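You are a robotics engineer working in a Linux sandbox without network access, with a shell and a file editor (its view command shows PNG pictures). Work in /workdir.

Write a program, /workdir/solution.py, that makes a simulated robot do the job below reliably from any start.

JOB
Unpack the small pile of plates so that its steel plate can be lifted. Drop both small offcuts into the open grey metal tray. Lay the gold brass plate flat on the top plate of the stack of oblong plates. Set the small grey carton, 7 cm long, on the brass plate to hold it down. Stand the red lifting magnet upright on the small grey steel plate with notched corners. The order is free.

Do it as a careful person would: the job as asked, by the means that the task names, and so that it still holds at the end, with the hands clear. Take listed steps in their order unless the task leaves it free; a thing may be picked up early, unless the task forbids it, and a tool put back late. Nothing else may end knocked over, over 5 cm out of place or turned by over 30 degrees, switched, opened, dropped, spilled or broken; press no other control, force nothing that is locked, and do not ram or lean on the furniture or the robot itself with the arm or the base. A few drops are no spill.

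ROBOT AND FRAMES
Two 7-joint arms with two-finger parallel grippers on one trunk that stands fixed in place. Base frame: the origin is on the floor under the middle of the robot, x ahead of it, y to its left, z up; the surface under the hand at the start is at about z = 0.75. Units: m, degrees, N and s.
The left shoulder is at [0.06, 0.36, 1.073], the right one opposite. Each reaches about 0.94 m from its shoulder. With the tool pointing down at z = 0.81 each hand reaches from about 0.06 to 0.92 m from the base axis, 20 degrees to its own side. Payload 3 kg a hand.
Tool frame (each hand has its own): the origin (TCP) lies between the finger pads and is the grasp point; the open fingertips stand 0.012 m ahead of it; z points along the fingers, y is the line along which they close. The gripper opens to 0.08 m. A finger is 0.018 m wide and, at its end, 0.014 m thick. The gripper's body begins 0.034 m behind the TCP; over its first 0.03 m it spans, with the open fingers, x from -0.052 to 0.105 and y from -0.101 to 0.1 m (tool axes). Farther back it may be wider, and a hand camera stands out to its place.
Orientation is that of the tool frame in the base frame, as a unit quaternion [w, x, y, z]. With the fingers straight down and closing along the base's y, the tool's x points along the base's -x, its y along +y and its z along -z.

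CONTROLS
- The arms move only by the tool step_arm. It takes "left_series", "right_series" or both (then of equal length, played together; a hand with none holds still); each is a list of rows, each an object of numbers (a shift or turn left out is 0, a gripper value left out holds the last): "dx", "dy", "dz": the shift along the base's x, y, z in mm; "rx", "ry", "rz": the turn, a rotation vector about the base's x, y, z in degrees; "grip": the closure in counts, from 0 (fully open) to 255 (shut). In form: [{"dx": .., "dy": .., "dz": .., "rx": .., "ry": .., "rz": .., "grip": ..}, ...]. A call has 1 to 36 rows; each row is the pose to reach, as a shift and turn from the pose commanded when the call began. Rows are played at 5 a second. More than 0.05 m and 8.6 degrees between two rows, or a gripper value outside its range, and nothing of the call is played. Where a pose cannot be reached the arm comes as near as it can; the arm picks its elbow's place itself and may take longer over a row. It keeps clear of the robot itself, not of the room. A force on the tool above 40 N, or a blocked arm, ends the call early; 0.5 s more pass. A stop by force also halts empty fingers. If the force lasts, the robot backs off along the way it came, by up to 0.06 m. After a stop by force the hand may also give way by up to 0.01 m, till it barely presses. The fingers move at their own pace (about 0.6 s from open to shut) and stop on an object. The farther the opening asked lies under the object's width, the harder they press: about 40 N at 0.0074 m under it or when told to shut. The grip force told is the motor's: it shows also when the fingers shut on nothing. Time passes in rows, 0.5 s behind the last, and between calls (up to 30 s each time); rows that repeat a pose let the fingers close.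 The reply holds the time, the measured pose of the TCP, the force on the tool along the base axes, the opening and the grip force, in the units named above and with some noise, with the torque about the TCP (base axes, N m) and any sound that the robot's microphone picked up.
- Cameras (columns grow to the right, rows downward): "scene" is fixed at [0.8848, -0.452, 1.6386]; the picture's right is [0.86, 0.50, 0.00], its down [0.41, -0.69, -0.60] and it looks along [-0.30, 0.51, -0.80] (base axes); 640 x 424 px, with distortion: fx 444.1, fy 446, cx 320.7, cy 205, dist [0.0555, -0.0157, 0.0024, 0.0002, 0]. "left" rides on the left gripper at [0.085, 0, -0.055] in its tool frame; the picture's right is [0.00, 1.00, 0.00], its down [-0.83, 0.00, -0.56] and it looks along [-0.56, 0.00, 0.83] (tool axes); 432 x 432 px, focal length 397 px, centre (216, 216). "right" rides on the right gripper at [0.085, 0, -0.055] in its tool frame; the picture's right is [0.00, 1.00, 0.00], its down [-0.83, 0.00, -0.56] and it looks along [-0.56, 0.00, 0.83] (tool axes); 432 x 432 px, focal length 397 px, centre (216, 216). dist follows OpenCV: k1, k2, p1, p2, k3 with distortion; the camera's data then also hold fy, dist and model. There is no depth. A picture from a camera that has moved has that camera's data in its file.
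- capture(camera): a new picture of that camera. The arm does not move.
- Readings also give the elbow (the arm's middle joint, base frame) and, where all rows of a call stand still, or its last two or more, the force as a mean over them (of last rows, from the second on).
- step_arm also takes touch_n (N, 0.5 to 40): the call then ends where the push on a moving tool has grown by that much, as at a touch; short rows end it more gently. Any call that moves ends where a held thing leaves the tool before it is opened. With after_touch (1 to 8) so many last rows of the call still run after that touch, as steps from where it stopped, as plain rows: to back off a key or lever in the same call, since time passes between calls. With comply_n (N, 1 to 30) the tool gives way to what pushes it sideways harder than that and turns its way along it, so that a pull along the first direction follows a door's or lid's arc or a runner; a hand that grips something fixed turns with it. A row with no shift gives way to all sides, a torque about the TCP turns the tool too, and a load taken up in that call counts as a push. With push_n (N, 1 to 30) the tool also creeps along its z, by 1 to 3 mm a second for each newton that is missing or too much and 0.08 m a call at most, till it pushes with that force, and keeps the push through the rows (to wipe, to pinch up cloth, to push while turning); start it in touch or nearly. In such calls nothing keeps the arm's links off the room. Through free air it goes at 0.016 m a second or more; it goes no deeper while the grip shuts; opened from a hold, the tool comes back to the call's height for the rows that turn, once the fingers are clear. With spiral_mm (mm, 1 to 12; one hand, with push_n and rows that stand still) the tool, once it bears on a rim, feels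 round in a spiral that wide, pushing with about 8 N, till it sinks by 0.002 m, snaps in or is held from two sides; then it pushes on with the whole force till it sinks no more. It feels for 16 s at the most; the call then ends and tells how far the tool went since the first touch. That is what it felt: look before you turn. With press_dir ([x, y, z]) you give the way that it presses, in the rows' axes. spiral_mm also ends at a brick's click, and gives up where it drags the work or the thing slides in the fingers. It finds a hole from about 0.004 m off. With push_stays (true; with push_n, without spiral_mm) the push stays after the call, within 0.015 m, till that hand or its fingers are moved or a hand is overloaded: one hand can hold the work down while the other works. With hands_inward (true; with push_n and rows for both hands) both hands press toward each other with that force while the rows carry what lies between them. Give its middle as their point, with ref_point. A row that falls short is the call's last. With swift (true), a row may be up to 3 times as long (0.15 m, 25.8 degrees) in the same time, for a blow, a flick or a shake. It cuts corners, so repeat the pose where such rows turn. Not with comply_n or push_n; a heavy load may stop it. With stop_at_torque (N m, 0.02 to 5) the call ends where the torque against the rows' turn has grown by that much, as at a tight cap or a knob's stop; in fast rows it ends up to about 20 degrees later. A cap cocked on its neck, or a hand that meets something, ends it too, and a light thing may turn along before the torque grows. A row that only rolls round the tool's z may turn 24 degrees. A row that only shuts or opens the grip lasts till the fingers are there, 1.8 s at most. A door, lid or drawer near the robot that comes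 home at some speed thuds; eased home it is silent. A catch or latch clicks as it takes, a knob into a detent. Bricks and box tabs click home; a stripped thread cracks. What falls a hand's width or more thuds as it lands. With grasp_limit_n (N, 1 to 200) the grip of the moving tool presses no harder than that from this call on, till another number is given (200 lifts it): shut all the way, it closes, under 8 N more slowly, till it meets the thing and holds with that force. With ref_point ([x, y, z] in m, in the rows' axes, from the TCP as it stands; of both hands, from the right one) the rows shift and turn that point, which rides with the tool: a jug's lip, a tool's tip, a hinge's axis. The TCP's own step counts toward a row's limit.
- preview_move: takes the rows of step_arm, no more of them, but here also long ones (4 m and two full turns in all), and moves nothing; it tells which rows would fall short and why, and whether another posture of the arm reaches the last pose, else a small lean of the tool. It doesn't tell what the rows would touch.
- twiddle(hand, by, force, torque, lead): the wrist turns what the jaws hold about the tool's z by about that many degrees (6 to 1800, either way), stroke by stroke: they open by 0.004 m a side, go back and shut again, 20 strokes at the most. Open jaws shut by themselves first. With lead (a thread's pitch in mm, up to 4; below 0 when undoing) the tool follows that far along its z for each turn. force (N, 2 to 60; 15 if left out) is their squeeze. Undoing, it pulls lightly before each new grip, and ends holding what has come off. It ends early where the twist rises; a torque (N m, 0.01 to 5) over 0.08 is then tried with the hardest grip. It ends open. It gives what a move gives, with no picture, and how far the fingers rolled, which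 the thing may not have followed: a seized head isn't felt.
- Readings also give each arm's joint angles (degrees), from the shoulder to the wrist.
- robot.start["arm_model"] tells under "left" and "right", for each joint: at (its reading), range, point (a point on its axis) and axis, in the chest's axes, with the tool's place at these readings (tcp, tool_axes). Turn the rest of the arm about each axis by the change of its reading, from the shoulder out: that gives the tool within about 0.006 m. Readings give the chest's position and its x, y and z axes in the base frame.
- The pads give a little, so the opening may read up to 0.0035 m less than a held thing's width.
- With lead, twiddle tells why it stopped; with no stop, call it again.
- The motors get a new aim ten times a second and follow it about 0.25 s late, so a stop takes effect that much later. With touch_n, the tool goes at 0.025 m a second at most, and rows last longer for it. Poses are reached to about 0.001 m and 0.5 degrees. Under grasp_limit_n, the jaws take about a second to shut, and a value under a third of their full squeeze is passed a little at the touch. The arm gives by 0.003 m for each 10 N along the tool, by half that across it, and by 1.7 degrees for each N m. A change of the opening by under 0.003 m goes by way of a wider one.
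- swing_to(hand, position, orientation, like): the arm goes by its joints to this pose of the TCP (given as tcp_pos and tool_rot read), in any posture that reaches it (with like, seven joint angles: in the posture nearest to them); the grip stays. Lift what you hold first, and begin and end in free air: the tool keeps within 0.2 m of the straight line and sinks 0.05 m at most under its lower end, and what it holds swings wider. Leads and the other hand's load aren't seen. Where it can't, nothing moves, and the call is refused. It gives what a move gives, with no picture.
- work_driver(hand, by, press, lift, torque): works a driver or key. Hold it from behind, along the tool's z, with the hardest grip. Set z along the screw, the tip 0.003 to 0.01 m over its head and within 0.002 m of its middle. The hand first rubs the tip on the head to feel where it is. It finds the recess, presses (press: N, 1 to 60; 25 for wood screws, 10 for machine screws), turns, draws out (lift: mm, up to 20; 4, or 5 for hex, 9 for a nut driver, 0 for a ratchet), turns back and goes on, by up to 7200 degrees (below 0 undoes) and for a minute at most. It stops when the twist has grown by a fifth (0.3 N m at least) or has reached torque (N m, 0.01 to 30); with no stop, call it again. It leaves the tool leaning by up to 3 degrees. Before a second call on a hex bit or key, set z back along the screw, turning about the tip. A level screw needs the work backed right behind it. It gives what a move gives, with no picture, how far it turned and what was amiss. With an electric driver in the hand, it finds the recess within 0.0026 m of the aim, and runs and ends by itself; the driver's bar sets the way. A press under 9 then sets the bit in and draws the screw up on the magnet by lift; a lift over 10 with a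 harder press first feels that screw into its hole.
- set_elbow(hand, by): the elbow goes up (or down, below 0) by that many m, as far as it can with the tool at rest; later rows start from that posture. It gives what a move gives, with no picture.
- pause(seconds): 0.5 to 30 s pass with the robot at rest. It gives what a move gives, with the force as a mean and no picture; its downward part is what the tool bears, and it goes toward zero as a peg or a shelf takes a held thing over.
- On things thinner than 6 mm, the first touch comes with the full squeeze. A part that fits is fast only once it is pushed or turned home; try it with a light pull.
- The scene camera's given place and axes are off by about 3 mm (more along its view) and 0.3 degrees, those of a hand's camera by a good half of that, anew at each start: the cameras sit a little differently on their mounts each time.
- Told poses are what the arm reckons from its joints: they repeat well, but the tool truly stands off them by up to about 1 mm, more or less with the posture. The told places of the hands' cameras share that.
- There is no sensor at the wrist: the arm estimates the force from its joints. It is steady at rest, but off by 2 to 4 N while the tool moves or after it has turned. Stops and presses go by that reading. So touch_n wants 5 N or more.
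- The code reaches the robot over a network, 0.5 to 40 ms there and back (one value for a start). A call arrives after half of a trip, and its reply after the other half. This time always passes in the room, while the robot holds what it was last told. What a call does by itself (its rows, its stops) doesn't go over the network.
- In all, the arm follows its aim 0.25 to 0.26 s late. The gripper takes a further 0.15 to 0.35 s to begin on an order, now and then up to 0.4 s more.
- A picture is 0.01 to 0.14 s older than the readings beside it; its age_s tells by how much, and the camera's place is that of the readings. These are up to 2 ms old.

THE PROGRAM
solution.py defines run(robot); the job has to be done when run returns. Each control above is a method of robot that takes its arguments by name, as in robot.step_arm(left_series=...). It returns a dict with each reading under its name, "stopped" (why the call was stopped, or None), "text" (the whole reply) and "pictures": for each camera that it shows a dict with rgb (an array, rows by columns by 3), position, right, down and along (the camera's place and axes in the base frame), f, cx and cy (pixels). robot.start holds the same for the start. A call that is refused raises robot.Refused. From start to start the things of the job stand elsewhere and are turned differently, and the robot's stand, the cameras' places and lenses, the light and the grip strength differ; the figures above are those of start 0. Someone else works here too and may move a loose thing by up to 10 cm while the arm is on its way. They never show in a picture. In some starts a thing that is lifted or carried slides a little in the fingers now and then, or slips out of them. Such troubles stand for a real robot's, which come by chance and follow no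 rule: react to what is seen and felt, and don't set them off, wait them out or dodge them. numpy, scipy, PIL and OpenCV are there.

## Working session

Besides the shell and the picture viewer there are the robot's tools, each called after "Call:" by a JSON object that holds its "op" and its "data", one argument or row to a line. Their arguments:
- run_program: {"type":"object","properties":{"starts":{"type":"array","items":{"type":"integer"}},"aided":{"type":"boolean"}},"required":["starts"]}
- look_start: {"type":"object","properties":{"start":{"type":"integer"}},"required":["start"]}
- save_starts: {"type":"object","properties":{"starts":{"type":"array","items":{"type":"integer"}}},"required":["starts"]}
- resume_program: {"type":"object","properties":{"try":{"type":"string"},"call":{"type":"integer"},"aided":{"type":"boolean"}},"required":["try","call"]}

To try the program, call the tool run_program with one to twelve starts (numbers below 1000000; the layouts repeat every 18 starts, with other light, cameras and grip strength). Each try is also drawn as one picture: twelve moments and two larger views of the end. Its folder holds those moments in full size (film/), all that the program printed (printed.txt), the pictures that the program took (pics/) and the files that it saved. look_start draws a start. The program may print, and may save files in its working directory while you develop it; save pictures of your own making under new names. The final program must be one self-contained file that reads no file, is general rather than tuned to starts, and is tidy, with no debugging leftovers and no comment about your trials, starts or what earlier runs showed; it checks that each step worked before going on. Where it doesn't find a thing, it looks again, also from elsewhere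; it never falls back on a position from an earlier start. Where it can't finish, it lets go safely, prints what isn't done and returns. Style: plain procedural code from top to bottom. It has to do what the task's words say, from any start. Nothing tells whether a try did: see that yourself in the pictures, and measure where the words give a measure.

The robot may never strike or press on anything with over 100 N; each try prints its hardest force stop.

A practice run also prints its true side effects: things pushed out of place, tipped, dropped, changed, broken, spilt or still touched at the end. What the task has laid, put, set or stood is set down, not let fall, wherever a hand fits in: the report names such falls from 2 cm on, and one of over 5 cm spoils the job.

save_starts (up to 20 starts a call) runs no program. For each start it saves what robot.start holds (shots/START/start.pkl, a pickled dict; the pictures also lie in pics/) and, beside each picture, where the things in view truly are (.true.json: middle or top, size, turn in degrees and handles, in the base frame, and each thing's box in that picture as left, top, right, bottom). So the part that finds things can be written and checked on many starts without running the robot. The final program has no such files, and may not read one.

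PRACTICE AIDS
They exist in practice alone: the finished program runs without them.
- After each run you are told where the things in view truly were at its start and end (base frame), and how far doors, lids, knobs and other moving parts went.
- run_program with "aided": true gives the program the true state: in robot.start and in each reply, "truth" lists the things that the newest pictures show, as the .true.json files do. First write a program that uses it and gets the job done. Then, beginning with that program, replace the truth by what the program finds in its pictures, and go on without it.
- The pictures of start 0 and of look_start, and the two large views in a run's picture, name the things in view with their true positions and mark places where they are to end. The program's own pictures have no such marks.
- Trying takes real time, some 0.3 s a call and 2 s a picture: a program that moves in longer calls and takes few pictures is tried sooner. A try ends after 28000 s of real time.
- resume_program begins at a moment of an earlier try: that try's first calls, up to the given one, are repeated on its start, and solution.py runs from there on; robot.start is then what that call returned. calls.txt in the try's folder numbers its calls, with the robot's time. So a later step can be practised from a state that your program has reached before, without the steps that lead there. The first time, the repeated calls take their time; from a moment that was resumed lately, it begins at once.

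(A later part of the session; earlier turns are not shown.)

View /workdir/dev/o.png

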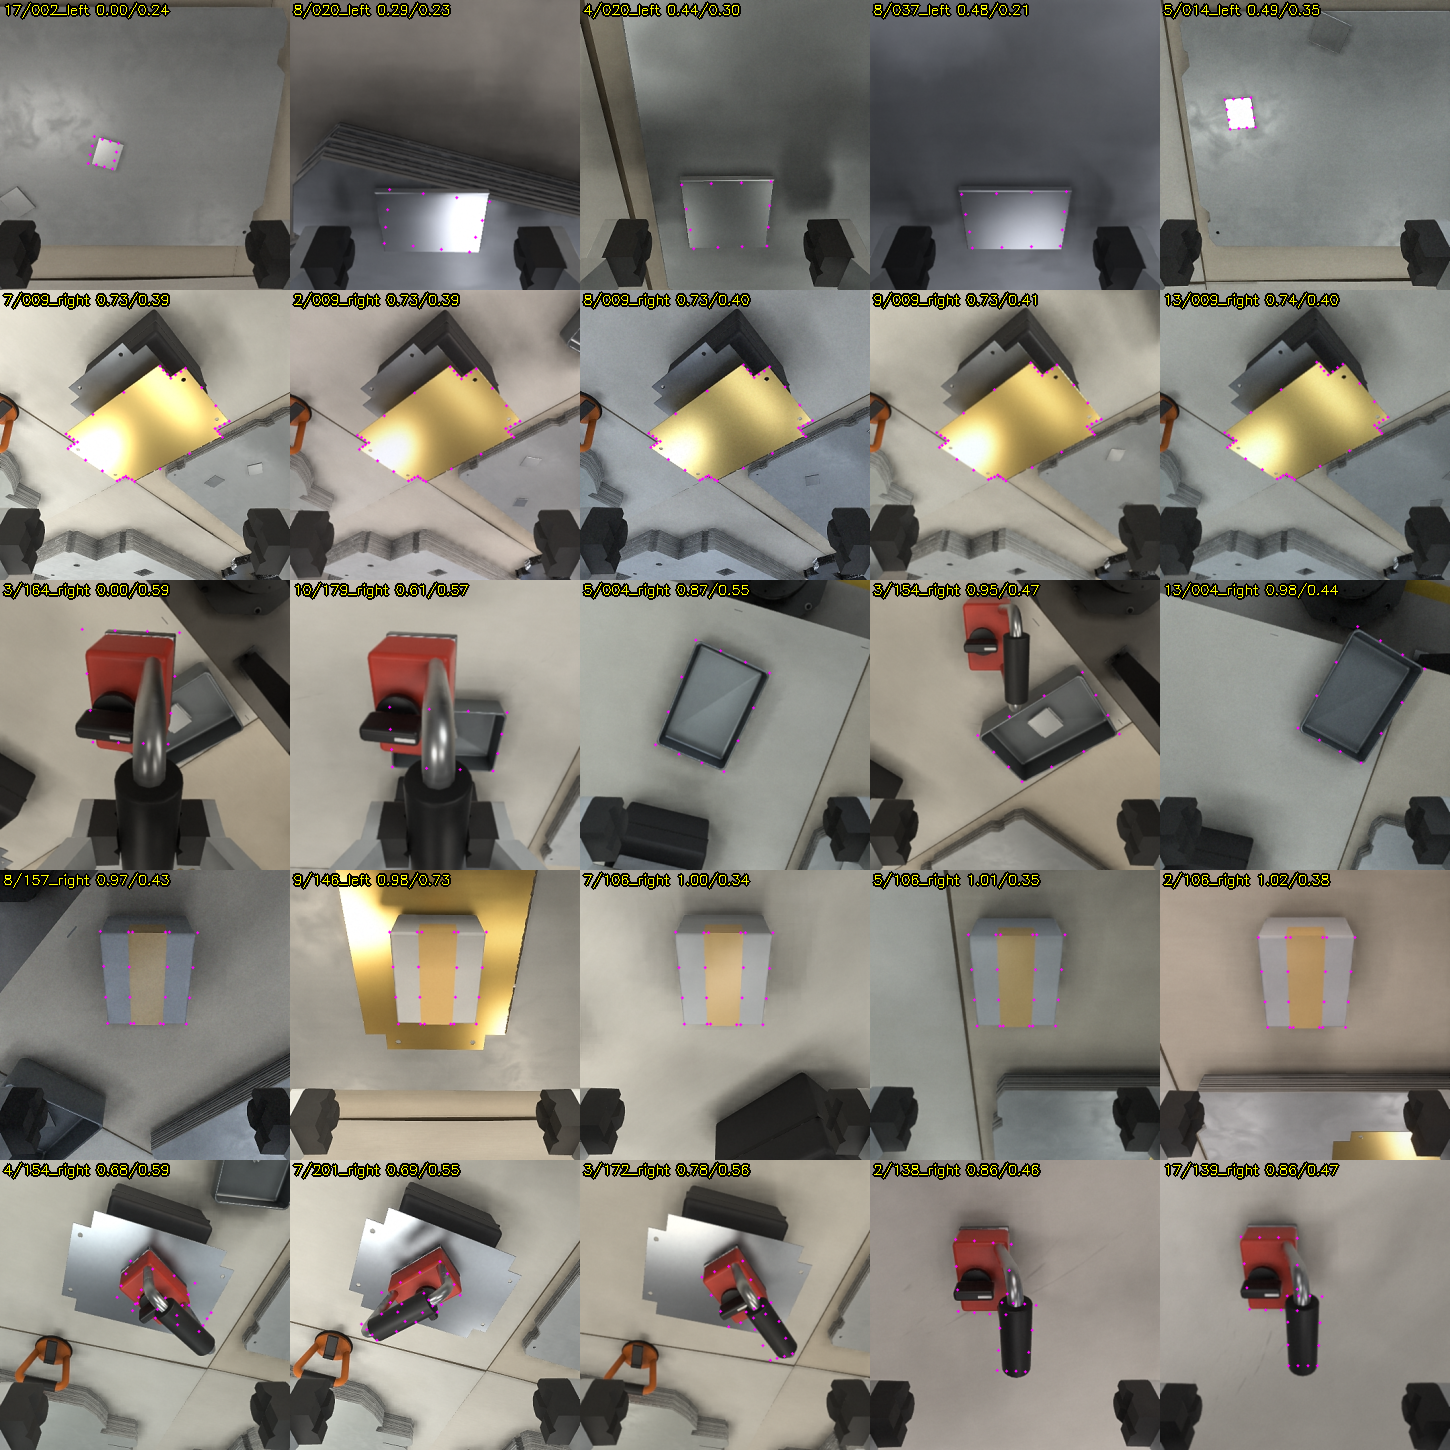

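```bash
cd /workdir; ls; ls dev runs; cat dev/vis.py
```

```text
dev
pics
runs
shots
solution.py
start0
dev:
aided.py
common.py
data.py
ev.py
h.png
head.py
kin.py
m0.png
m1.png
m2.png
o.png
shim.py
show.py
summ.py
t1.py
t2.py
t3.py
t4.py
t5.py
t6.py
vis.py

runs:
002_start0
003_start1
003_start10
003_start13
003_start17
003_start2
003_start3
003_start4
003_start5
003_start6
003_start7
003_start8
003_start9
004_start9
005_start2
import cv2
import numpy as np

TABLE = 0.75


def outline(length, width, height, notch=0.0, shift=0.0):
    """Edges (height, u0, v0, u1, v1) of a rectangle, with notched corners if asked."""
    a, b = length / 2, width / 2
    edges = []
    for s in (-1, 1):
        edges.append((height, notch - a, s * b + shift, a - notch, s * b + shift))
        edges.append((height, s * a, notch - b + shift, s * a, b - notch + shift))
        for t in (-1, 1) if notch else ():
            u, v = s * (a - notch), t * (b - notch)
            edges += [(height, u, v, s * a, v), (height, u, v, u, t * b)]
    return edges


import os, json
K = dict(g0=.008, tol=.7, eps=.03, ridge=1., perp=1.5, along=7, fine=.65); K.update(json.loads(os.environ.get('K', '{}')))
RED, GOLD, WARM, DARK, SHOWN = 2, 3, 4, 5, 6
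LOOKS = {
    'offcut': dict(edges=outline(0.0395, 0.0335, 0.003), patches=[], period=180, cell=0.0015, step=7.5),
    'brass': dict(edges=outline(0.2, 0.14, 0.001, 0.02), patches=[(GOLD, 0.2, 0.001, -0.08, -0.065, 0.08, 0.065)], period=180, cell=0.003, step=4),
    'steel': dict(edges=outline(0.2, 0.14, 0.0015, 0.02), patches=[], period=180, cell=0.003, step=4),
    'stack': dict(edges=outline(0.548, 0.33, 0.027), patches=[], period=180, cell=0.005, step=2),
    'tray': dict(edges=outline(0.158, 0.108, 0.04), patches=[(DARK, 0.2, 0.04, -0.075, -0.051, 0.075, -0.042), (DARK, 0.2, 0.04, -0.075, 0.042, 0.075, 0.051), (DARK, 0.2, 0.04, -0.076, -0.05, -0.067, 0.05), (DARK, 0.2, 0.04, 0.067, -0.05, 0.076, 0.05), (DARK, -0.8, 0.04, -0.11, -0.085, 0.11, 0.085)], period=180, cell=0.003, step=5),
    'carton': dict(edges=outline(0.069, 0.059, 0.045) + outline(0.069, 0.025, 0.045)[::2], patches=[(WARM, 0.6, 0.045, -0.033, -0.01, 0.033, 0.01), (WARM, -0.3, 0.045, -0.033, 0.015, 0.033, 0.027), (WARM, -0.3, 0.045, -0.033, -0.027, 0.033, -0.015)], period=180, cell=0.002, step=6),
    'magnet': dict(edges=outline(0.074, 0.047, 0.046) + outline(0.06, 0.021, 0.125, shift=0.0295),
                   patches=[(RED, 0.25, 0.046, -0.035, -0.021, -0.018, 0.012), (RED, 0.25, 0.046, 0.018, -0.021, 0.035, 0.012), (RED, -0.2, 0.05, -0.009, -0.015, 0.009, 0.004), (DARK, 0.15, 0.125, -0.028, 0.021, 0.028, 0.038)], period=360, cell=0.0025, step=7.5),
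}


def spin2(deg):
    c, s = np.cos(np.radians(deg)), np.sin(np.radians(deg))
    return np.array([[c, -s], [s, c]])


def prepare(shot, gap=None):
    """A picture as layers (colour, colour cues, what is shown) with its projection."""
    lens = np.array([[shot['f'], 0, shot['cx'] - 0.5], [0, shot.get('fy', shot['f']), shot['cy'] - 0.5], [0, 0, 1]])
    rgb = np.asarray(shot['rgb'], np.float32)
    shown = np.ones(rgb.shape[:2], np.float32)
    if 'dist' in shot:
        rgb, shown = (cv2.undistort(a, lens, np.asarray(shot['dist'], float)) for a in (rgb, shown))
    if gap is not None:
        axes = np.array([[0, 1, 0], [-0.827, 0, -0.562], [-0.562, 0, 0.827]])
        for s in (-1, 1):
            finger = np.array([[x, s * (gap / 2 + y), z] for x in (-0.011, 0.011) for y, z in ((-0.003, 0.014), (0.016, 0.014), (0, -0.02), (0.03, -0.02))])
            q = (finger - [0.085, 0, -0.055]) @ axes.T @ lens.T
            cv2.fillConvexPoly(shown, cv2.convexHull((q[:, :2] / q[:, 2:]).astype(np.int32)), 0)
    tone = np.log(rgb + 20)
    r, g, b = np.moveaxis(cv2.GaussianBlur(tone, (0, 0), 0.7), 2, 0)
    cues = [(r - g - 0.7 * np.maximum(g - b, 0) - 0.15) / 0.25, (g - b - 0.2) / 0.2, (r - b + 0.2) / 0.7, (np.percentile(g, 70) - g - 0.3) / 0.5]
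    layers = np.dstack([tone.mean(2), 0.5 * (r - b), np.clip(np.dstack(cues), 0, 1), shown]).astype(np.float32)
    axes = np.array([shot['right'], shot['down'], shot['along']], float)
    return dict(layers=layers, eye=np.asarray(shot['position'], float), view=lens @ axes, f=shot['f'])


def box_mean(total, box, cell, pad, n):
    u0, u1 = sorted(pad + int(round(u / cell)) for u in box[0::2])
    v0, v1 = sorted(pad + int(round(v / cell)) for v in box[1::2])
    rows = total[v1 + 1:v1 + 1 + n] - total[v0:v0 + n]
    return (rows[:, u1 + 1:u1 + 1 + n] - rows[:, u0:u0 + n]) / ((u1 - u0 + 1) * (v1 - v0 + 1))


def plan_view(picture, middle, yaw, cell, half):
    """Layers of a picture on a level grid; the first two tell of edges along u and along v."""
    u, v = cell * np.c_[spin2(yaw).T, [0, 0]]
    warp = picture['view'] @ np.column_stack([u, v, middle - half * (u + v) - picture['eye']])
    size = (2 * half + 1,) * 2
    maps = [m for part in picture['parts'] for m in cv2.split(cv2.warpPerspective(part, warp, size, flags=cv2.INTER_LINEAR | cv2.WARP_INVERSE_MAP))]
    shown = cv2.erode((maps[SHOWN] > 0.99).astype(np.float32), np.ones((5, 5)))
    slope, smooth = np.array([-0.5, 0, 0.5]), np.ones(K['along']) / K['along']
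    dv, du = (cv2.magnitude(*(cv2.sepFilter2D(m, -1, *k) for m in maps[:2])) * shown for k in ((smooth, slope), (slope, smooth)))
    for k, (across, along, way) in enumerate(((dv, du, 1), (du, dv, -1))):
        wide, narrow = np.ones((7, 1)[::way]), np.ones((3, 1)[::way])
        clutter = np.maximum(K['ridge'] * cv2.morphologyEx(across, cv2.MORPH_OPEN, wide), K['perp'] * along)
        edge = np.maximum(across - clutter, 0) / (K['g0'] + cv2.dilate(across, np.ones((5, 1)[::way])))
        maps[k] = (1 - K['tol']) * edge + K['tol'] * cv2.dilate(edge, narrow)
    return [m * shown for m in maps]


def match(pictures, looks, middle, reach, yaws, cell):
    """Best matches (score, x, y, yaw) of a thing on the level of middle, for each yaw."""
    boxes = [e[1:] for e in looks['edges']] + [p[3:] for p in looks['patches']]
    pad, span = int(np.abs(boxes).max() / cell) + 4, int(reach / cell)
    n = 2 * span + 1
    soft = []
    for p in pictures:
        blur = np.clip(0.5 * cell * p['f'] / np.linalg.norm(middle - p['eye']), 0.5, 4)
        soft.append(dict(p, parts=[cv2.GaussianBlur(p['layers'][..., k:k + 4], (0, 0), blur) for k in (0, 4)]))
    found = []
    for yaw in yaws:
        score, outlined = np.zeros((2, n, n))
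        for height in {e[0] for e in looks['edges']} | {p[2] for p in looks['patches']}:
            views = [plan_view(p, middle + [0, 0, height], yaw, cell, span + pad) for p in soft]
            totals = {k: cv2.integral(sum(v[k] for v in views)) for k in {0, 1, SHOWN} | {p[0] for p in looks['patches']}}
            items = [(int(e[1] == e[3]), None, *e) for e in looks['edges']] + looks['patches']
            for layer, weight, level, *box in items:
                if level == height:
                    mean = box_mean(totals[layer], box, cell, pad, n) / np.maximum(box_mean(totals[SHOWN], box, cell, pad, n), 0.7)
                    if weight:
                        score += weight * mean
                    else:
                        outlined += np.log(mean + K['eps'])
        score += np.exp(outlined / len(looks['edges']))
        peaks = np.argwhere(score >= cv2.dilate(score, np.ones((15, 15))))
        for v, u in peaks[np.argsort(-score[tuple(peaks.T)])[:8]]:
            found.append((score[v, u], *(middle[:2] + spin2(yaw) @ [u - span, v - span] * cell), yaw))
    return sorted(found, reverse=True)


def detect(pictures, kind, middle, reach, count=1, allowed=None):
    looks = LOOKS[kind]
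    middle = np.asarray(middle, float)
    cell, step = looks['cell'], looks['step']
    rough, things = [], []
    for score, x, y, yaw in match(pictures, looks, middle, reach, np.arange(0, looks['period'], step), cell):
        if len(rough) < count and all(np.hypot(x - a, y - b) > 0.025 for a, b, _ in rough) and (allowed is None or allowed([x, y])):
            rough.append((x, y, yaw))
    for x, y, yaw in rough:
        score, x, y, yaw = match(pictures, looks, np.array([x, y, middle[2]]), 3 * cell, yaw + step * np.linspace(-1, 1, 11), cell * K['fine'])[0]
        things.append(dict(kind=kind, at=np.array([x, y, middle[2]]), yaw=yaw, score=score))
    return sorted(things, key=lambda t: -t['score'])
```

```bash
cd /workdir; cat dev/aided.py; cat dev/shim.py
```

```text
import numpy as np
from scipy.spatial.transform import Rotation

now = {}
seen = {}
UP = np.array([0, 0, 1.0])

def note(reply, tag=''):
    now.update(reply)
    for t in reply.get('truth', []) or []:
        pass
    tr = reply.get('truth')
    if tr:
        if isinstance(tr, dict): tr = tr['things']
        for n in set(t['name'] for t in tr):
            seen[n] = sorted([t for t in tr if t['name'] == n], key=lambda t: -t['centre'][2])
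    return reply

def show(hand, tag):
    if now['stopped'] and 'as much as' not in now['stopped']: print(tag, 't', now['clock'], hand, now[hand + '_tcp_pos'], 'F', now[hand + '_ft_force'], 'M', now[hand+'_moment'], 'gap', now[hand + '_finger_gap'], now[hand + '_finger_force'], 'J', now[hand + '_joint angles'], now['stopped'], list(now['pictures']))

def turn(axis, deg):
    return Rotation.from_rotvec(np.radians(deg) * np.asarray(axis, float)).as_matrix()

def down(yaw=0, lean=0):
    return turn(UP, yaw) @ turn([0, 1, 0], -lean) @ np.diag([-1.0, 1, -1])

def pose(hand):
    w, x, y, z = now[hand + '_tool_rot']
    return np.array(now[hand + '_tcp_pos']), Rotation.from_quat([x, y, z, w]).as_matrix()

def move(robot, hand, pos, rot=None, speed=0.2, grip=None, tag='', **opt):
    p, r = pose(hand)
    shift = np.asarray(pos) - p
    spin = np.zeros(3) if rot is None else Rotation.from_matrix(rot @ r.T).as_rotvec(degrees=True)
    n = int(max(np.linalg.norm(shift) / (speed / 5), np.linalg.norm(spin) / min(8, 60 * speed))) + 1
    if n > 36:
        move(robot, hand, p + shift / 2, Rotation.from_rotvec(spin / 2, degrees=True).as_matrix() @ r, speed, grip, **opt)
        return move(robot, hand, pos, rot, speed, grip, tag, **opt)
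    rows = [dict(zip(('dx', 'dy', 'dz', 'rx', 'ry', 'rz'), map(float, np.r_[shift * 1000, spin] * k / n))) for k in range(1, n + 1)]
    if grip is not None:
        rows[0]['grip'] = int(round(255 * (1 - grip / 0.08)))
    rep = note(robot.step_arm(**{hand + '_series': rows}, **opt))
    show(hand, tag + ' err %.1f' % (1000 * np.linalg.norm(pose(hand)[0] - pos)))
    return rep

def fingers(robot, hand, gap, **opt):
    rep = note(robot.step_arm(**{hand + '_series': [{'grip': int(round(255 * (1 - gap / 0.08)))}]}, **opt))
    show(hand, 'fingers')
    return rep

def look(robot, cam):
    return note(robot.capture(camera=cam))['pictures'][cam]

def wrap(a, period):
    return (a + period / 2) % period - period / 2


SH = {'left': np.array([.06, .36]), 'right': np.array([.06, -.36])}
def obstacles(skip=()):
    out = []
    for n in ('scrap tray', 'lifting magnet', 'steel cover plate', 'brass cover plate', 'oblong aluminium plate'):
        if n not in skip:
            t = seen[n][0]; out.append((np.array(t['centre'][:2]), t['yaw'], np.array(t['size'][:2]) / 2 + (.01 if 'steel' in n else 0), t['foot_top_z'][1]))
    return out
HAND = np.array([[x, y, -.034] for x in np.linspace(-.052, .105, 5) for y in np.linspace(-.101, .101, 7)] + [[x, y, .012] for x in (-.01, .01) for y in (-.055, 0, .055)])
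def clearance(pts, obs):
    best = 1
    for c, yaw, half, top in obs:
        q = (pts - np.r_[c, top]) @ turn(UP, yaw)
        d = np.c_[np.abs(q[:, :2]) - half, q[:, 2]]
        best = min(best, (np.linalg.norm(np.maximum(d, 0), axis=1) + np.minimum(d.max(1), 0)).min())
    return best
def bearing(hand, p):
    d = np.asarray(p)[:2] - SH[hand]; return np.degrees(np.arctan2(d[1], d[0]))
def view(robot, hand, p, dist, yaw=None, lean=0):
    R = down(bearing(hand, p) if yaw is None else yaw, lean)
    move(robot, hand, np.asarray(p) - R @ (np.array([.085, 0, -.055]) + dist * np.array([-.56, 0, .83])), R, grip=.08)
    look(robot, hand)
def rise(robot, hand, z, **k):
    p = pose(hand)[0]
    if p[2] < z: move(robot, hand, [p[0], p[1], z], **k)
def held(hand, w):
    return abs(now[hand + '_finger_gap'] - w) < .005 and 'le' + 'ft the' not in (now['stopped'] or '')
def nearest(n, c):
    return min(seen[n], key=lambda t: np.linalg.norm(np.array(t['centre']) - c))

def run(robot):
    note(robot.start)
    pile = np.array(seen['brass cover plate'][0]['centre'])
    stack = np.array(seen['oblong aluminium plate'][0]['centre']); stack[2] = 0.777
    view(robot, 'left', stack + [0, .1, 0], .36, 0, -15)
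    view(robot, 'right', [.48, -.05, .75], .42, 15, -20)
    view(robot, 'right', [.48, -.36, .75], .42, 0, -20)
    view(robot, 'right', pile, .36, 50, 10)
    look(robot, 'scene')
    view(robot, 'left', [.48, .15, .75], .42, 0, -20)
    view(robot, 'left', stack + [0, -.12, 0], .36, 0, -15)
    for k in range(6):
        look(robot, 'scene')
        tray = np.array(seen['scrap tray'][0]['centre'])
        todo = [o for o in seen['aluminium offcut'] if np.linalg.norm((o['centre'] - tray)[:2]) > .06]
        if not todo: break
        o = todo[0]
        c = np.array(o['centre']); yaw = bearing('left', c) + wrap(o['yaw'] - bearing('left', c), 90)
        lean = 10 if np.hypot(c[0] - .06, c[1] - .36) > .77 else 0
        R = down(yaw, lean)
        move(robot, 'left', c - R[:, 2] * .17, R, grip=0.06, tag='hover')
        move(robot, 'left', c - R[:, 2] * .09, R, grip=0.06, tag='hover')
        look(robot, 'left')
        move(robot, 'left', c - R[:, 2] * .02, R, tag='near')
        look(robot, 'left')
        if np.linalg.norm(nearest('aluminium offcut', c)['centre'] - c) > .004:
            print('offcut moved'); rise(robot, 'left', .96); continue
        move(robot, 'left', c - R[:, 2] * .004, R, speed=0.01, touch_n=6, tag='touch')
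        fingers(robot, 'left', 0)
        rise(robot, 'left', .83, speed=.1)
        look(robot, 'left')
        obs = obstacles(['scrap tray'])
        Rt = down(max(range(-90, 31, 10), key=lambda a: min(.04, clearance(np.r_[tray[:2], .79] + HAND @ down(a).T, obs)) - 1e-5 * abs(a - bearing('left', tray))))
        for p, r in (([*c[:2], .93], R), ([.55, .15, .93], Rt), ([*tray[:2], .93], Rt), ([*tray[:2], .79], Rt)):
            if not held('left', .036): break
            move(robot, 'left', p, r)
            if p[0] == tray[0]: look(robot, 'left')
        fingers(robot, 'left', 0.06)
        rise(robot, 'left', .96)
        look(robot, 'left')
    rise(robot, 'left', 1.05)
    R = turn([1, 0, 0], -80) @ down(0)
    g = pile + [0, 0.063, 0]
    move(robot, 'left', g + [0, 0.1, .08], R, grip=0.024, tag='side')
    move(robot, 'left', g + [0, 0.04, .0], R, tag='pre')
    move(robot, 'left', g, R, touch_n=8, tag='in')
    look(robot, 'right')
    fingers(robot, 'left', 0)
    move(robot, 'left', g + [0, 0, .05], R, speed=.05, tag='lift')
    look(robot, 'right')
    edge = stack + [0, -0.06, 0]
    def at(th, plate, h=0):
        Rr = turn([1, 0, 0], -90 + th) @ down(0)
        return edge + UP * h - Rr[:, 2] * .133, Rr
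    move(robot, 'left', *at(10, 0, .18), speed=.12, tag='carry')
    move(robot, 'left', *at(36, 0, .015), speed=.1, tag='tilt')
    look(robot, 'left'); look(robot, 'scene'); look(robot, 'right')
    move(robot, 'left', *at(36, 0, -.002), speed=.02, touch_n=6, tag='edge down')
    for gap in (0.01, 0.04, 0.08):
        fingers(robot, 'left', gap)
    for th, a in ((45, 14), (55, 9)):
        Rr = turn([1, 0, 0], -90 + th) @ down(0)
        near = edge + .14 * np.array([0, np.cos(np.radians(a)), np.sin(np.radians(a))])
        move(robot, 'left', near - Rr[:, 1] * .04, Rr, speed=.04, tag='lower')
    move(robot, 'left', pose('left')[0] + [0, .03, 0], speed=.03, tag='out')
    move(robot, 'left', pose('left')[0] + [0, .0, .15], tag='up')
    view(robot, 'left', stack, .3, 0, -5)
    for k in range(6):
        look(robot, 'scene')
        o = seen['small carton'][0]; c = np.array(o['centre']); b = np.array(seen['brass cover plate'][0]['centre'])
        if np.linalg.norm((c - b)[:2]) < .03: break
        hand = 'left' if np.linalg.norm(c[:2] - SH['left']) < .76 else 'right'
        R = down(bearing(hand, c) + wrap(o['yaw'] - bearing(hand, c), 180))
        move(robot, hand, [*c[:2], 1.04], R, grip=.08)
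        move(robot, hand, c + [0, 0, .13], R); look(robot, hand)
        move(robot, hand, c + [0, 0, .05], R); look(robot, hand)
        move(robot, hand, c, R, touch_n=8); look(robot, hand)
        if np.linalg.norm(seen['small carton'][0]['centre'] - c) > .004:
            print('carton moved'); rise(robot, hand, 1.04); continue
        fingers(robot, hand, 0)
        goal, Rg = b + [0, 0, .0225], down(0)
        if hand == 'right':
            obs = obstacles()
            pts = np.r_[HAND, [[x, y, .022] for x in (-.035, .035) for y in (-.03, .03)]]
            x, y, a = max(((x, y, a) for x in np.arange(.42, .72, .02) for y in np.arange(-.24, .25, .02) for a in (-45, 0, 45) if max(np.linalg.norm([x, y] - s) for s in SH.values()) < .72), key=lambda v: clearance(np.r_[v[:2], .7725] + pts @ down(v[2]).T, obs))
            goal, Rg = np.array([x, y, .7725]), down(a)
            print('relay', goal, a, clearance(goal + pts @ Rg.T, obs))
        for p, r in (([*c[:2], .95], R), ([*goal[:2], .95], Rg), (goal + [0, 0, .015], Rg)):
            if not held(hand, .06): break
            move(robot, hand, p, r, speed=.15)
        else:
            look(robot, hand)
            move(robot, hand, goal - [0, 0, .01], Rg, speed=.02, touch_n=6)
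        fingers(robot, hand, .08)
        move(robot, hand, pose(hand)[0] + [0, 0, .13]); look(robot, hand)
        rise(robot, hand, 1.04)
        if hand == 'right': view(robot, 'right', pile - [0, 0, .045], .3, 50, 0)
        else: view(robot, 'left', stack, .3, 0, -5)
    for k in range(4):
        look(robot, 'scene')
        s = np.array(seen['steel cover plate'][0]['centre'])
        m = seen['lifting magnet'][0]; h = np.array(m['handles'][0]); ya = bearing('right', h) + wrap(m['yaw'] - bearing('right', h), 180); Rm = down(ya)
        if np.linalg.norm((s - m['centre'])[:2]) < .02 or m['tilt'] > 20: break
        move(robot, 'right', h + [0, 0, .15], Rm, tag='hover magnet', grip=.08); look(robot, 'right')
        move(robot, 'right', h + [0, 0, .08] + Rm[:, 0] * .03, Rm, tag='hover magnet'); look(robot, 'right')
        move(robot, 'right', h + [0, 0, .035], Rm, tag='hover magnet'); look(robot, 'right')
        move(robot, 'right', h, Rm, touch_n=8, tag='at magnet'); look(robot, 'right')
        if np.linalg.norm(seen['lifting magnet'][0]['handles'][0] - h) > .004:
            print('magnet moved'); rise(robot, 'right', 1.04); continue
        fingers(robot, 'right', 0)
        goal = np.r_[s[:2] + (h - m['centre'])[:2], 1.0115]
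        for p in ([*h[:2], 1.04], goal + [0, 0, .03]):
            if not held('right', .021): break
            move(robot, 'right', p, Rm, speed=.1, tag='lift'); look(robot, 'right')
        else:
            move(robot, 'right', goal - [0, 0, .01], Rm, speed=.02, touch_n=12, tag='set')
        fingers(robot, 'right', 0.08)
        move(robot, 'right', pose('right')[0] + [-.02, 0, .05], Rm, speed=.1, tag='up')
        view(robot, 'right', s + [0, 0, .05], .3, None, 0)
    look(robot, 'scene')


# ---- development logging ----
import pickle as _pickle
class _Logged:
    def __init__(self, robot):
        self._r = robot; self.start = robot.start; self.Refused = robot.Refused; self.log = []
        self._add('start', {}, robot.start)
    def _add(self, name, kw, rep):
        import sys
        f = sys._getframe(2); st = []
        while f and f.f_code.co_name != 'run':
            st.append('%s:%d' % (f.f_code.co_name, f.f_lineno)); f = f.f_back
        self.log.append(dict(name=name, kw=kw, stack=st, rep={k: v for k, v in rep.items() if k != 'pictures'}, cams=list(rep.get('pictures', {}))))
    def __getattr__(self, name):
        def call(**kw):
            rep = getattr(self._r, name)(**kw); self._add(name, kw, rep); return rep
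        return call
_run = run
def run(robot):
    r = _Logged(robot)
    try:
        _run(r)
    finally:
        _pickle.dump(r.log, open('log.pkl', 'wb'))
```

```bash
cd /workdir; cat dev/common.py dev/kin.py dev/data.py dev/ev.py dev/show.py
```

```text
import json,pickle,numpy as np,cv2
def load(s): return pickle.load(open(f'/workdir/shots/{s}/start.pkl','rb'))
def truth(s): return json.load(open(f'/workdir/shots/{s}/pics/000_scene.true.json'))['things']
def get(tr,name): 
    r=[t for t in tr if t['name']==name]
    return sorted(r,key=lambda t:-t['centre'][2])
def project(c,P):
    P=np.asarray(P,float); d=P-np.asarray(c['position'])
    z=d@np.asarray(c['along']); x=d@np.asarray(c['right'])/z; y=d@np.asarray(c['down'])/z
    k1,k2,p1,p2,k3=c.get('dist',np.zeros(5))
    r=x*x+y*y; g=1+r*(k1+r*(k2+r*k3))
    u=x*g+2*p1*x*y+p2*(r+2*x*x); v=y*g+p1*(r+2*y*y)+2*p2*x*y
    return np.stack([c['cx']+c['f']*u,c['cy']+c.get('fy',c['f'])*v],-1)
def ray(c,uv):
    K=np.array([[c['f'],0,c['cx']],[0,c.get('fy',c['f']),c['cy']],[0,0,1]])
    x,y=cv2.undistortPoints(np.array([[uv]],float),K,np.asarray(c.get('dist',np.zeros(5)),float))[0,0]
    d=np.asarray(c['along'])+x*np.asarray(c['right'])+y*np.asarray(c['down'])
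    return np.asarray(c['position'],float),d/np.linalg.norm(d)
def tri(rays):
    A=sum(np.eye(3)-np.outer(d,d) for p,d in rays); b=sum((np.eye(3)-np.outer(d,d))@p for p,d in rays)
    X=np.linalg.solve(A,b); return X,[round(float(np.linalg.norm(np.cross(X-p,d))),4) for p,d in rays]
def onplane(c,uv,z):
    p,d=ray(c,uv); return p+d*(z-p[2])/d[2]
import glob,os
def pic(path):
    c=json.load(open(path.replace('.png','.json'))); c={k:(np.array(v) if isinstance(v,list) else v) for k,v in c.items()}
    c['rgb']=cv2.imread(path)[:,:,::-1].copy(); return c
def montage(ims,out,cols=4,w=320,labels=None):
    T=[]
    for k,i in enumerate(ims):
        t=np.zeros((w,w,3),np.uint8); s=w/max(i.shape[:2]); r=cv2.resize(i,None,fx=s,fy=s,interpolation=cv2.INTER_AREA if s<1 else cv2.INTER_CUBIC)[:w,:w]
        t[:r.shape[0],:r.shape[1]]=r
        if labels: cv2.putText(t,str(labels[k]),(3,14),0,.45,(0,0,0),3); cv2.putText(t,str(labels[k]),(3,14),0,.45,(255,255,0),1)
        T.append(t)
    while len(T)%cols: T.append(np.zeros((w,w,3),np.uint8))
    cv2.imwrite(out,np.vstack([np.hstack(T[i:i+cols]) for i in range(0,len(T),cols)])[:,:,::-1])
from scipy.spatial.transform import Rotation as Ro
def log(d):
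    L=pickle.load(open(f'/workdir/runs/{d}/log.pkl','rb')); cur={}
    for e in L:
        cur={**cur,**e['rep']}; e['rep']=cur
    return L
def things(rep):
    t=rep.get('truth') or []
    return t['things'] if isinstance(t,dict) else t
def tpose(rep,h):
    w,x,y,z=rep[h+'_tool_rot']; return np.array(rep[h+'_tcp_pos']),Ro.from_quat([x,y,z,w]).as_matrix()
def shots(d):
    """[(call, camera, picture path, log entry)] of a logged run"""
    L=log(d); fs=sorted((f for f in glob.glob(f'/workdir/runs/{d}/pics/*.png') if not os.path.basename(f).startswith('000_')),key=lambda f:int(os.path.basename(f).split('_')[0]))
    caps=[(i,e) for i,e in enumerate(L) if e['name']=='capture']
    assert len(caps)==len(fs),(len(caps),len(fs))
    return [(i,e['kw']['camera'],f,e) for (i,e),f in zip(caps,fs)]
import numpy as np
from scipy.spatial.transform import Rotation as Ro
A=[0,0,0,.0825,-.0825,0,.088]; D=[0,0,.316,0,.384,0,0]; AL=np.radians([0,-90,90,90,-90,90,90])
LO=np.array([-164,-99,-164,6,-164,-33,-209.]); HI=np.array([164,99,164,174,164,179,119.])
def frames(hand,j):
    s=1 if hand=='right' else -1
    q=np.radians([s*j[0],j[1],s*j[2],-j[3],s*j[4],180-j[5],s*(j[6]+45)])
    T=np.eye(4); T[:3,3]=[.06,-.36*s,1.073]; F=[]
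    for a,d,al,t in zip(A,D,AL,q):
        ca,sa,ct,st=np.cos(al),np.sin(al),np.cos(t),np.sin(t)
        T=T@np.array([[ct,-st,0,a],[st*ca,ct*ca,-sa,-d*sa],[st*sa,ct*sa,ca,d*ca],[0,0,0,1]]); F.append(T)
    t=-s*np.pi/4+np.pi
    F.append(T@np.array([[np.cos(t),-np.sin(t),0,0],[np.sin(t),np.cos(t),0,0],[0,0,1,.207],[0,0,0,1]]))
    return F
def jac(hand,F):
    s=1 if hand=='right' else -1
    sg=np.array([s,1,s,-1,s,-1,s]); Z=np.array([f[:3,2] for f in F[:7]])*sg[:,None]; P=np.array([f[:3,3] for f in F[:7]])
    return np.vstack([np.cross(Z,F[7][:3,3]-P).T,Z.T])
def ik(hand,p,R,j0,it=60,pull=0.0,rest=None):
    j=np.array(j0,float)
    for k in range(it):
        F=frames(hand,j); e=np.r_[p-F[7][:3,3],Ro.from_matrix(R@F[7][:3,:3].T).as_rotvec()]
        if np.linalg.norm(e)<1e-5 and (pull==0 or k>it*.7): break
        J=jac(hand,F); Ji=J.T@np.linalg.inv(J@J.T+1e-4*np.eye(6)); dq=Ji@e
        if pull and k<it*.7:
            u=(j-(LO+HI)/2)/((HI-LO)/2)
            g=-u**7 if rest is None else np.radians(rest-j)
            dq+=(np.eye(7)-Ji@J)@g*pull
        dq*=min(1,.4/max(1e-9,np.abs(dq).max()))
        j=np.clip(j+np.degrees(dq),LO,HI)
    return j,np.linalg.norm(e)
CAPS=[(2,(0,0,-.316),(0,0,-.05),.06),(3,(0,0,-.06),(0,0,.06),.06),(4,(0,0,-.31),(0,0,-.21),.06),(4,(0,.08,-.2),(0,.08,-.06),.03),(4,(0,.08,-.02),(0,.08,0),.05),(5,(0,0,-.02),(0,0,.01),.05),(5,(0,0,0),(.088,0,0),.05),(6,(0,0,-.04),(0,0,.08),.045),(6,(.04,.04,.08),(.045,.045,.08),.03)]
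def spheres(hand,j):
    F=frames(hand,j); S=[]
    for i,a,b,r in CAPS:
        for t in np.linspace(0,1,4):
            S.append(np.r_[(F[i]@np.r_[np.array(a)*(1-t)+np.array(b)*t,1])[:3],r])
    return np.array(S)
def side(phi,pitch,camleft):
    phi,pitch=np.radians([phi,pitch])
    z=np.array([np.cos(phi)*np.cos(pitch),np.sin(phi)*np.cos(pitch),-np.sin(pitch)])
    x=np.array([-np.sin(phi),np.cos(phi),0])*(1 if camleft else -1)
    return np.stack([x,np.cross(z,x),z],1)
def down(yaw,lean=0):
    return Ro.from_euler('ZY',[yaw,-lean],degrees=True).as_matrix()@np.diag([-1.,1,-1])
def boxdist(S,lo,hi):
    d=np.maximum(np.maximum(np.array(lo)-S[:,:3],S[:,:3]-np.array(hi)),0); return (np.linalg.norm(d,axis=1)-S[:,3]).min()
def guard(j,c): return boxdist(spheres('left',j),(c[0]-.55,c[1]+.518,.75),(c[0]-.455,2,1.025))
def Rx(a): return Ro.from_euler('x',a,degrees=True).as_matrix()
def Rz(a): return Ro.from_euler('z',a,degrees=True).as_matrix()
from common import *
def dataset(pattern='003_start*'):
    out=[]
    for d in sorted(glob.glob('/workdir/runs/'+pattern)):
        d=os.path.basename(d); known={}
        for t in things(log(d)[0]['rep']): known.setdefault(t['name'],[]).append(t)
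        for i,cam,f,e in shots(d):
            tr=things(e['rep'])
            for n in set(t['name'] for t in tr): known[n]=get(tr,n)
            out.append(dict(run=d,call=i,cam=cam,file=f,truth=tr,known=dict(known),rep=e['rep']))
    return out
from data import *
import sys,time,importlib
import vis as V
NAME={'offcut':'aluminium offcut','brass':'brass cover plate','steel':'steel cover plate','stack':'oblong aluminium plate','tray':'scrap tray','carton':'small carton','magnet':'lifting magnet'}
def tpos(kind,t):
    p=np.array([*t['centre'][:2],.75 if kind=='stack' else t['foot_top_z'][0]])
    if kind=='magnet': p[:2]+=V.spin2(t['yaw'])@[0,-.0075]
    return p
def inview(c,kind,t):
    p=tpos(kind,t); E=V.LOOKS[kind]['edges']
    P=np.array([[*(p[:2]+V.spin2(t['yaw'])@e[k:k+2]),p[2]+e[0]] for e in E for k in (1,3)])
    if ((P-c['position'])@np.array(c['along'])).min()<.03: return False
    uv=project(c,P); W,H=(640,424) if 'dist' in c else (432,400 if np.linalg.norm(p-c['position'])<.15 else 325)
    return ((uv[:,0]>3)&(uv[:,0]<W-3)&(uv[:,1]>3)&(uv[:,1]<H-3)).mean()>(.6 if kind=='stack' else .99)
def draw(im,c,q,col=(255,0,255)):
    for e in V.LOOKS[q['kind']]['edges']:
        P=np.array([[*(q['at'][:2]+V.spin2(q['yaw'])@(np.array(e[1:3])*t+np.array(e[3:5])*(1-t))),q['at'][2]+e[0]] for t in np.linspace(0,1,4)])
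        for u in project(c,P): cv2.circle(im,tuple(int(x) for x in np.clip(u,-1e4,1e4)),2,col,-1)
def one(a):
    kind,d,t=a; c=pic(d['file']); P=V.prepare(c,None if d['cam']=='scene' else d['rep'][d['cam']+'_finger_gap'])
    p=tpos(kind,t); t0=time.time(); r=V.detect([P],kind,p+[.031,-.022,0],.13,3); dt=time.time()-t0
    allt=[tpos(kind,q) for q in get(d['truth'],NAME[kind])]
    good=[q for q in r if np.linalg.norm(q['at']-p)<.02]; bad=[q for q in r if min(np.linalg.norm((q['at']-w)[:2]) for w in allt)>=.02]
    per=V.LOOKS[kind]['period'] if kind!='offcut' else 90
    g=good[0] if good else None
    im=c['rgb'].copy()
    for q in r[:1]: draw(im,c,q)
    return dict(im=im,id=d['run'][9:]+'/'+os.path.basename(d['file'])[:-4],cam=d['cam'],dist=np.linalg.norm(p-c['position']),z=p[2],s=g['score'] if g else 0,e=np.linalg.norm(g['at']-p)*1000 if g else np.nan,a=abs((g['yaw']-t['yaw']+per/2)%per-per/2) if g else np.nan,b=bad[0]['score'] if bad else 0,dt=dt)
if __name__=='__main__':
    from multiprocessing import Pool
    cv2.setNumThreads(1); D=dataset(); W=[]
    for kind in sys.argv[1:]:
        jobs=[]; seen=set()
        for d in D:
            c=json.load(open(d['file'].replace('png','json')))
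            for t in get(d['truth'],NAME[kind])[:2 if kind=='offcut' else 1]:
                z=tpos(kind,t)[2]
                if t['tilt']>1 or min(abs(z-q) for q in (.75,.777,.886,.931))>.0016 or not inview(c,kind,t): continue
                if kind in('steel','carton') and d['known']['brass cover plate'][0]['centre'][2]>.79: continue
                if any(d['rep'][h+'_finger_force']>5 and np.linalg.norm(tpose(d['rep'],h)[0]-t['centre'])<.03 for h in ('left','right')): continue
                if d['cam']!='scene' and np.linalg.norm(np.array(c['position'])-t['centre'])>.6: continue
                key=(d['run'],tuple(np.round(np.array(c['position'])/.02)),tuple(np.round(np.array(t['centre'])/.02)))
                if key not in seen: seen.add(key); jobs.append((kind,d,t))
        with Pool(2) as p: R=p.map(one,jobs)
        W+=sorted([r for r in R if r['cam']!='scene'],key=lambda r:r['s'])[:int(os.environ.get('N',5))]
        for nm,f in (('scene',lambda r:r['cam']=='scene'),('far',lambda r:r['cam']!='scene' and r['dist']>.27),('near',lambda r:r['dist']<=.27)):
            Q=[r for r in R if f(r)]
            if not Q: continue
            pc=lambda k,q:np.nanpercentile([r[k] for r in Q],q).round(2)
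            print(kind,nm,len(Q),'score',pc('s',[0,10,50]),'false',pc('b',[50,90,100]),'mm',pc('e',[50,90,100]),'deg',pc('a',[50,90,100]),'t',pc('dt',50))
            if not os.environ.get('Q'): print('    ',' '.join('%s(%.2f/%.2f d%.2f)'%(r['id'],r['s'],r['b'],r['dist']) for r in Q if r['s']<r['b']+.04)[:600])
    montage([r['im'] for r in W],'o.png',5,290,['%s %.2f/%.2f'%(r['id'],r['s'],r['b']) for r in W])
from common import *
import sys
ids=sys.argv[3:]
montage([pic(glob.glob('/workdir/runs/%s/pics/%s.png'%((i.split('/')[0] if 'start' in i else '003_start'+i.split('/')[0]),i.split('/')[1]))[0])['rgb'] for i in ids],'o.png',int(sys.argv[1]),int(sys.argv[2]),ids)
```

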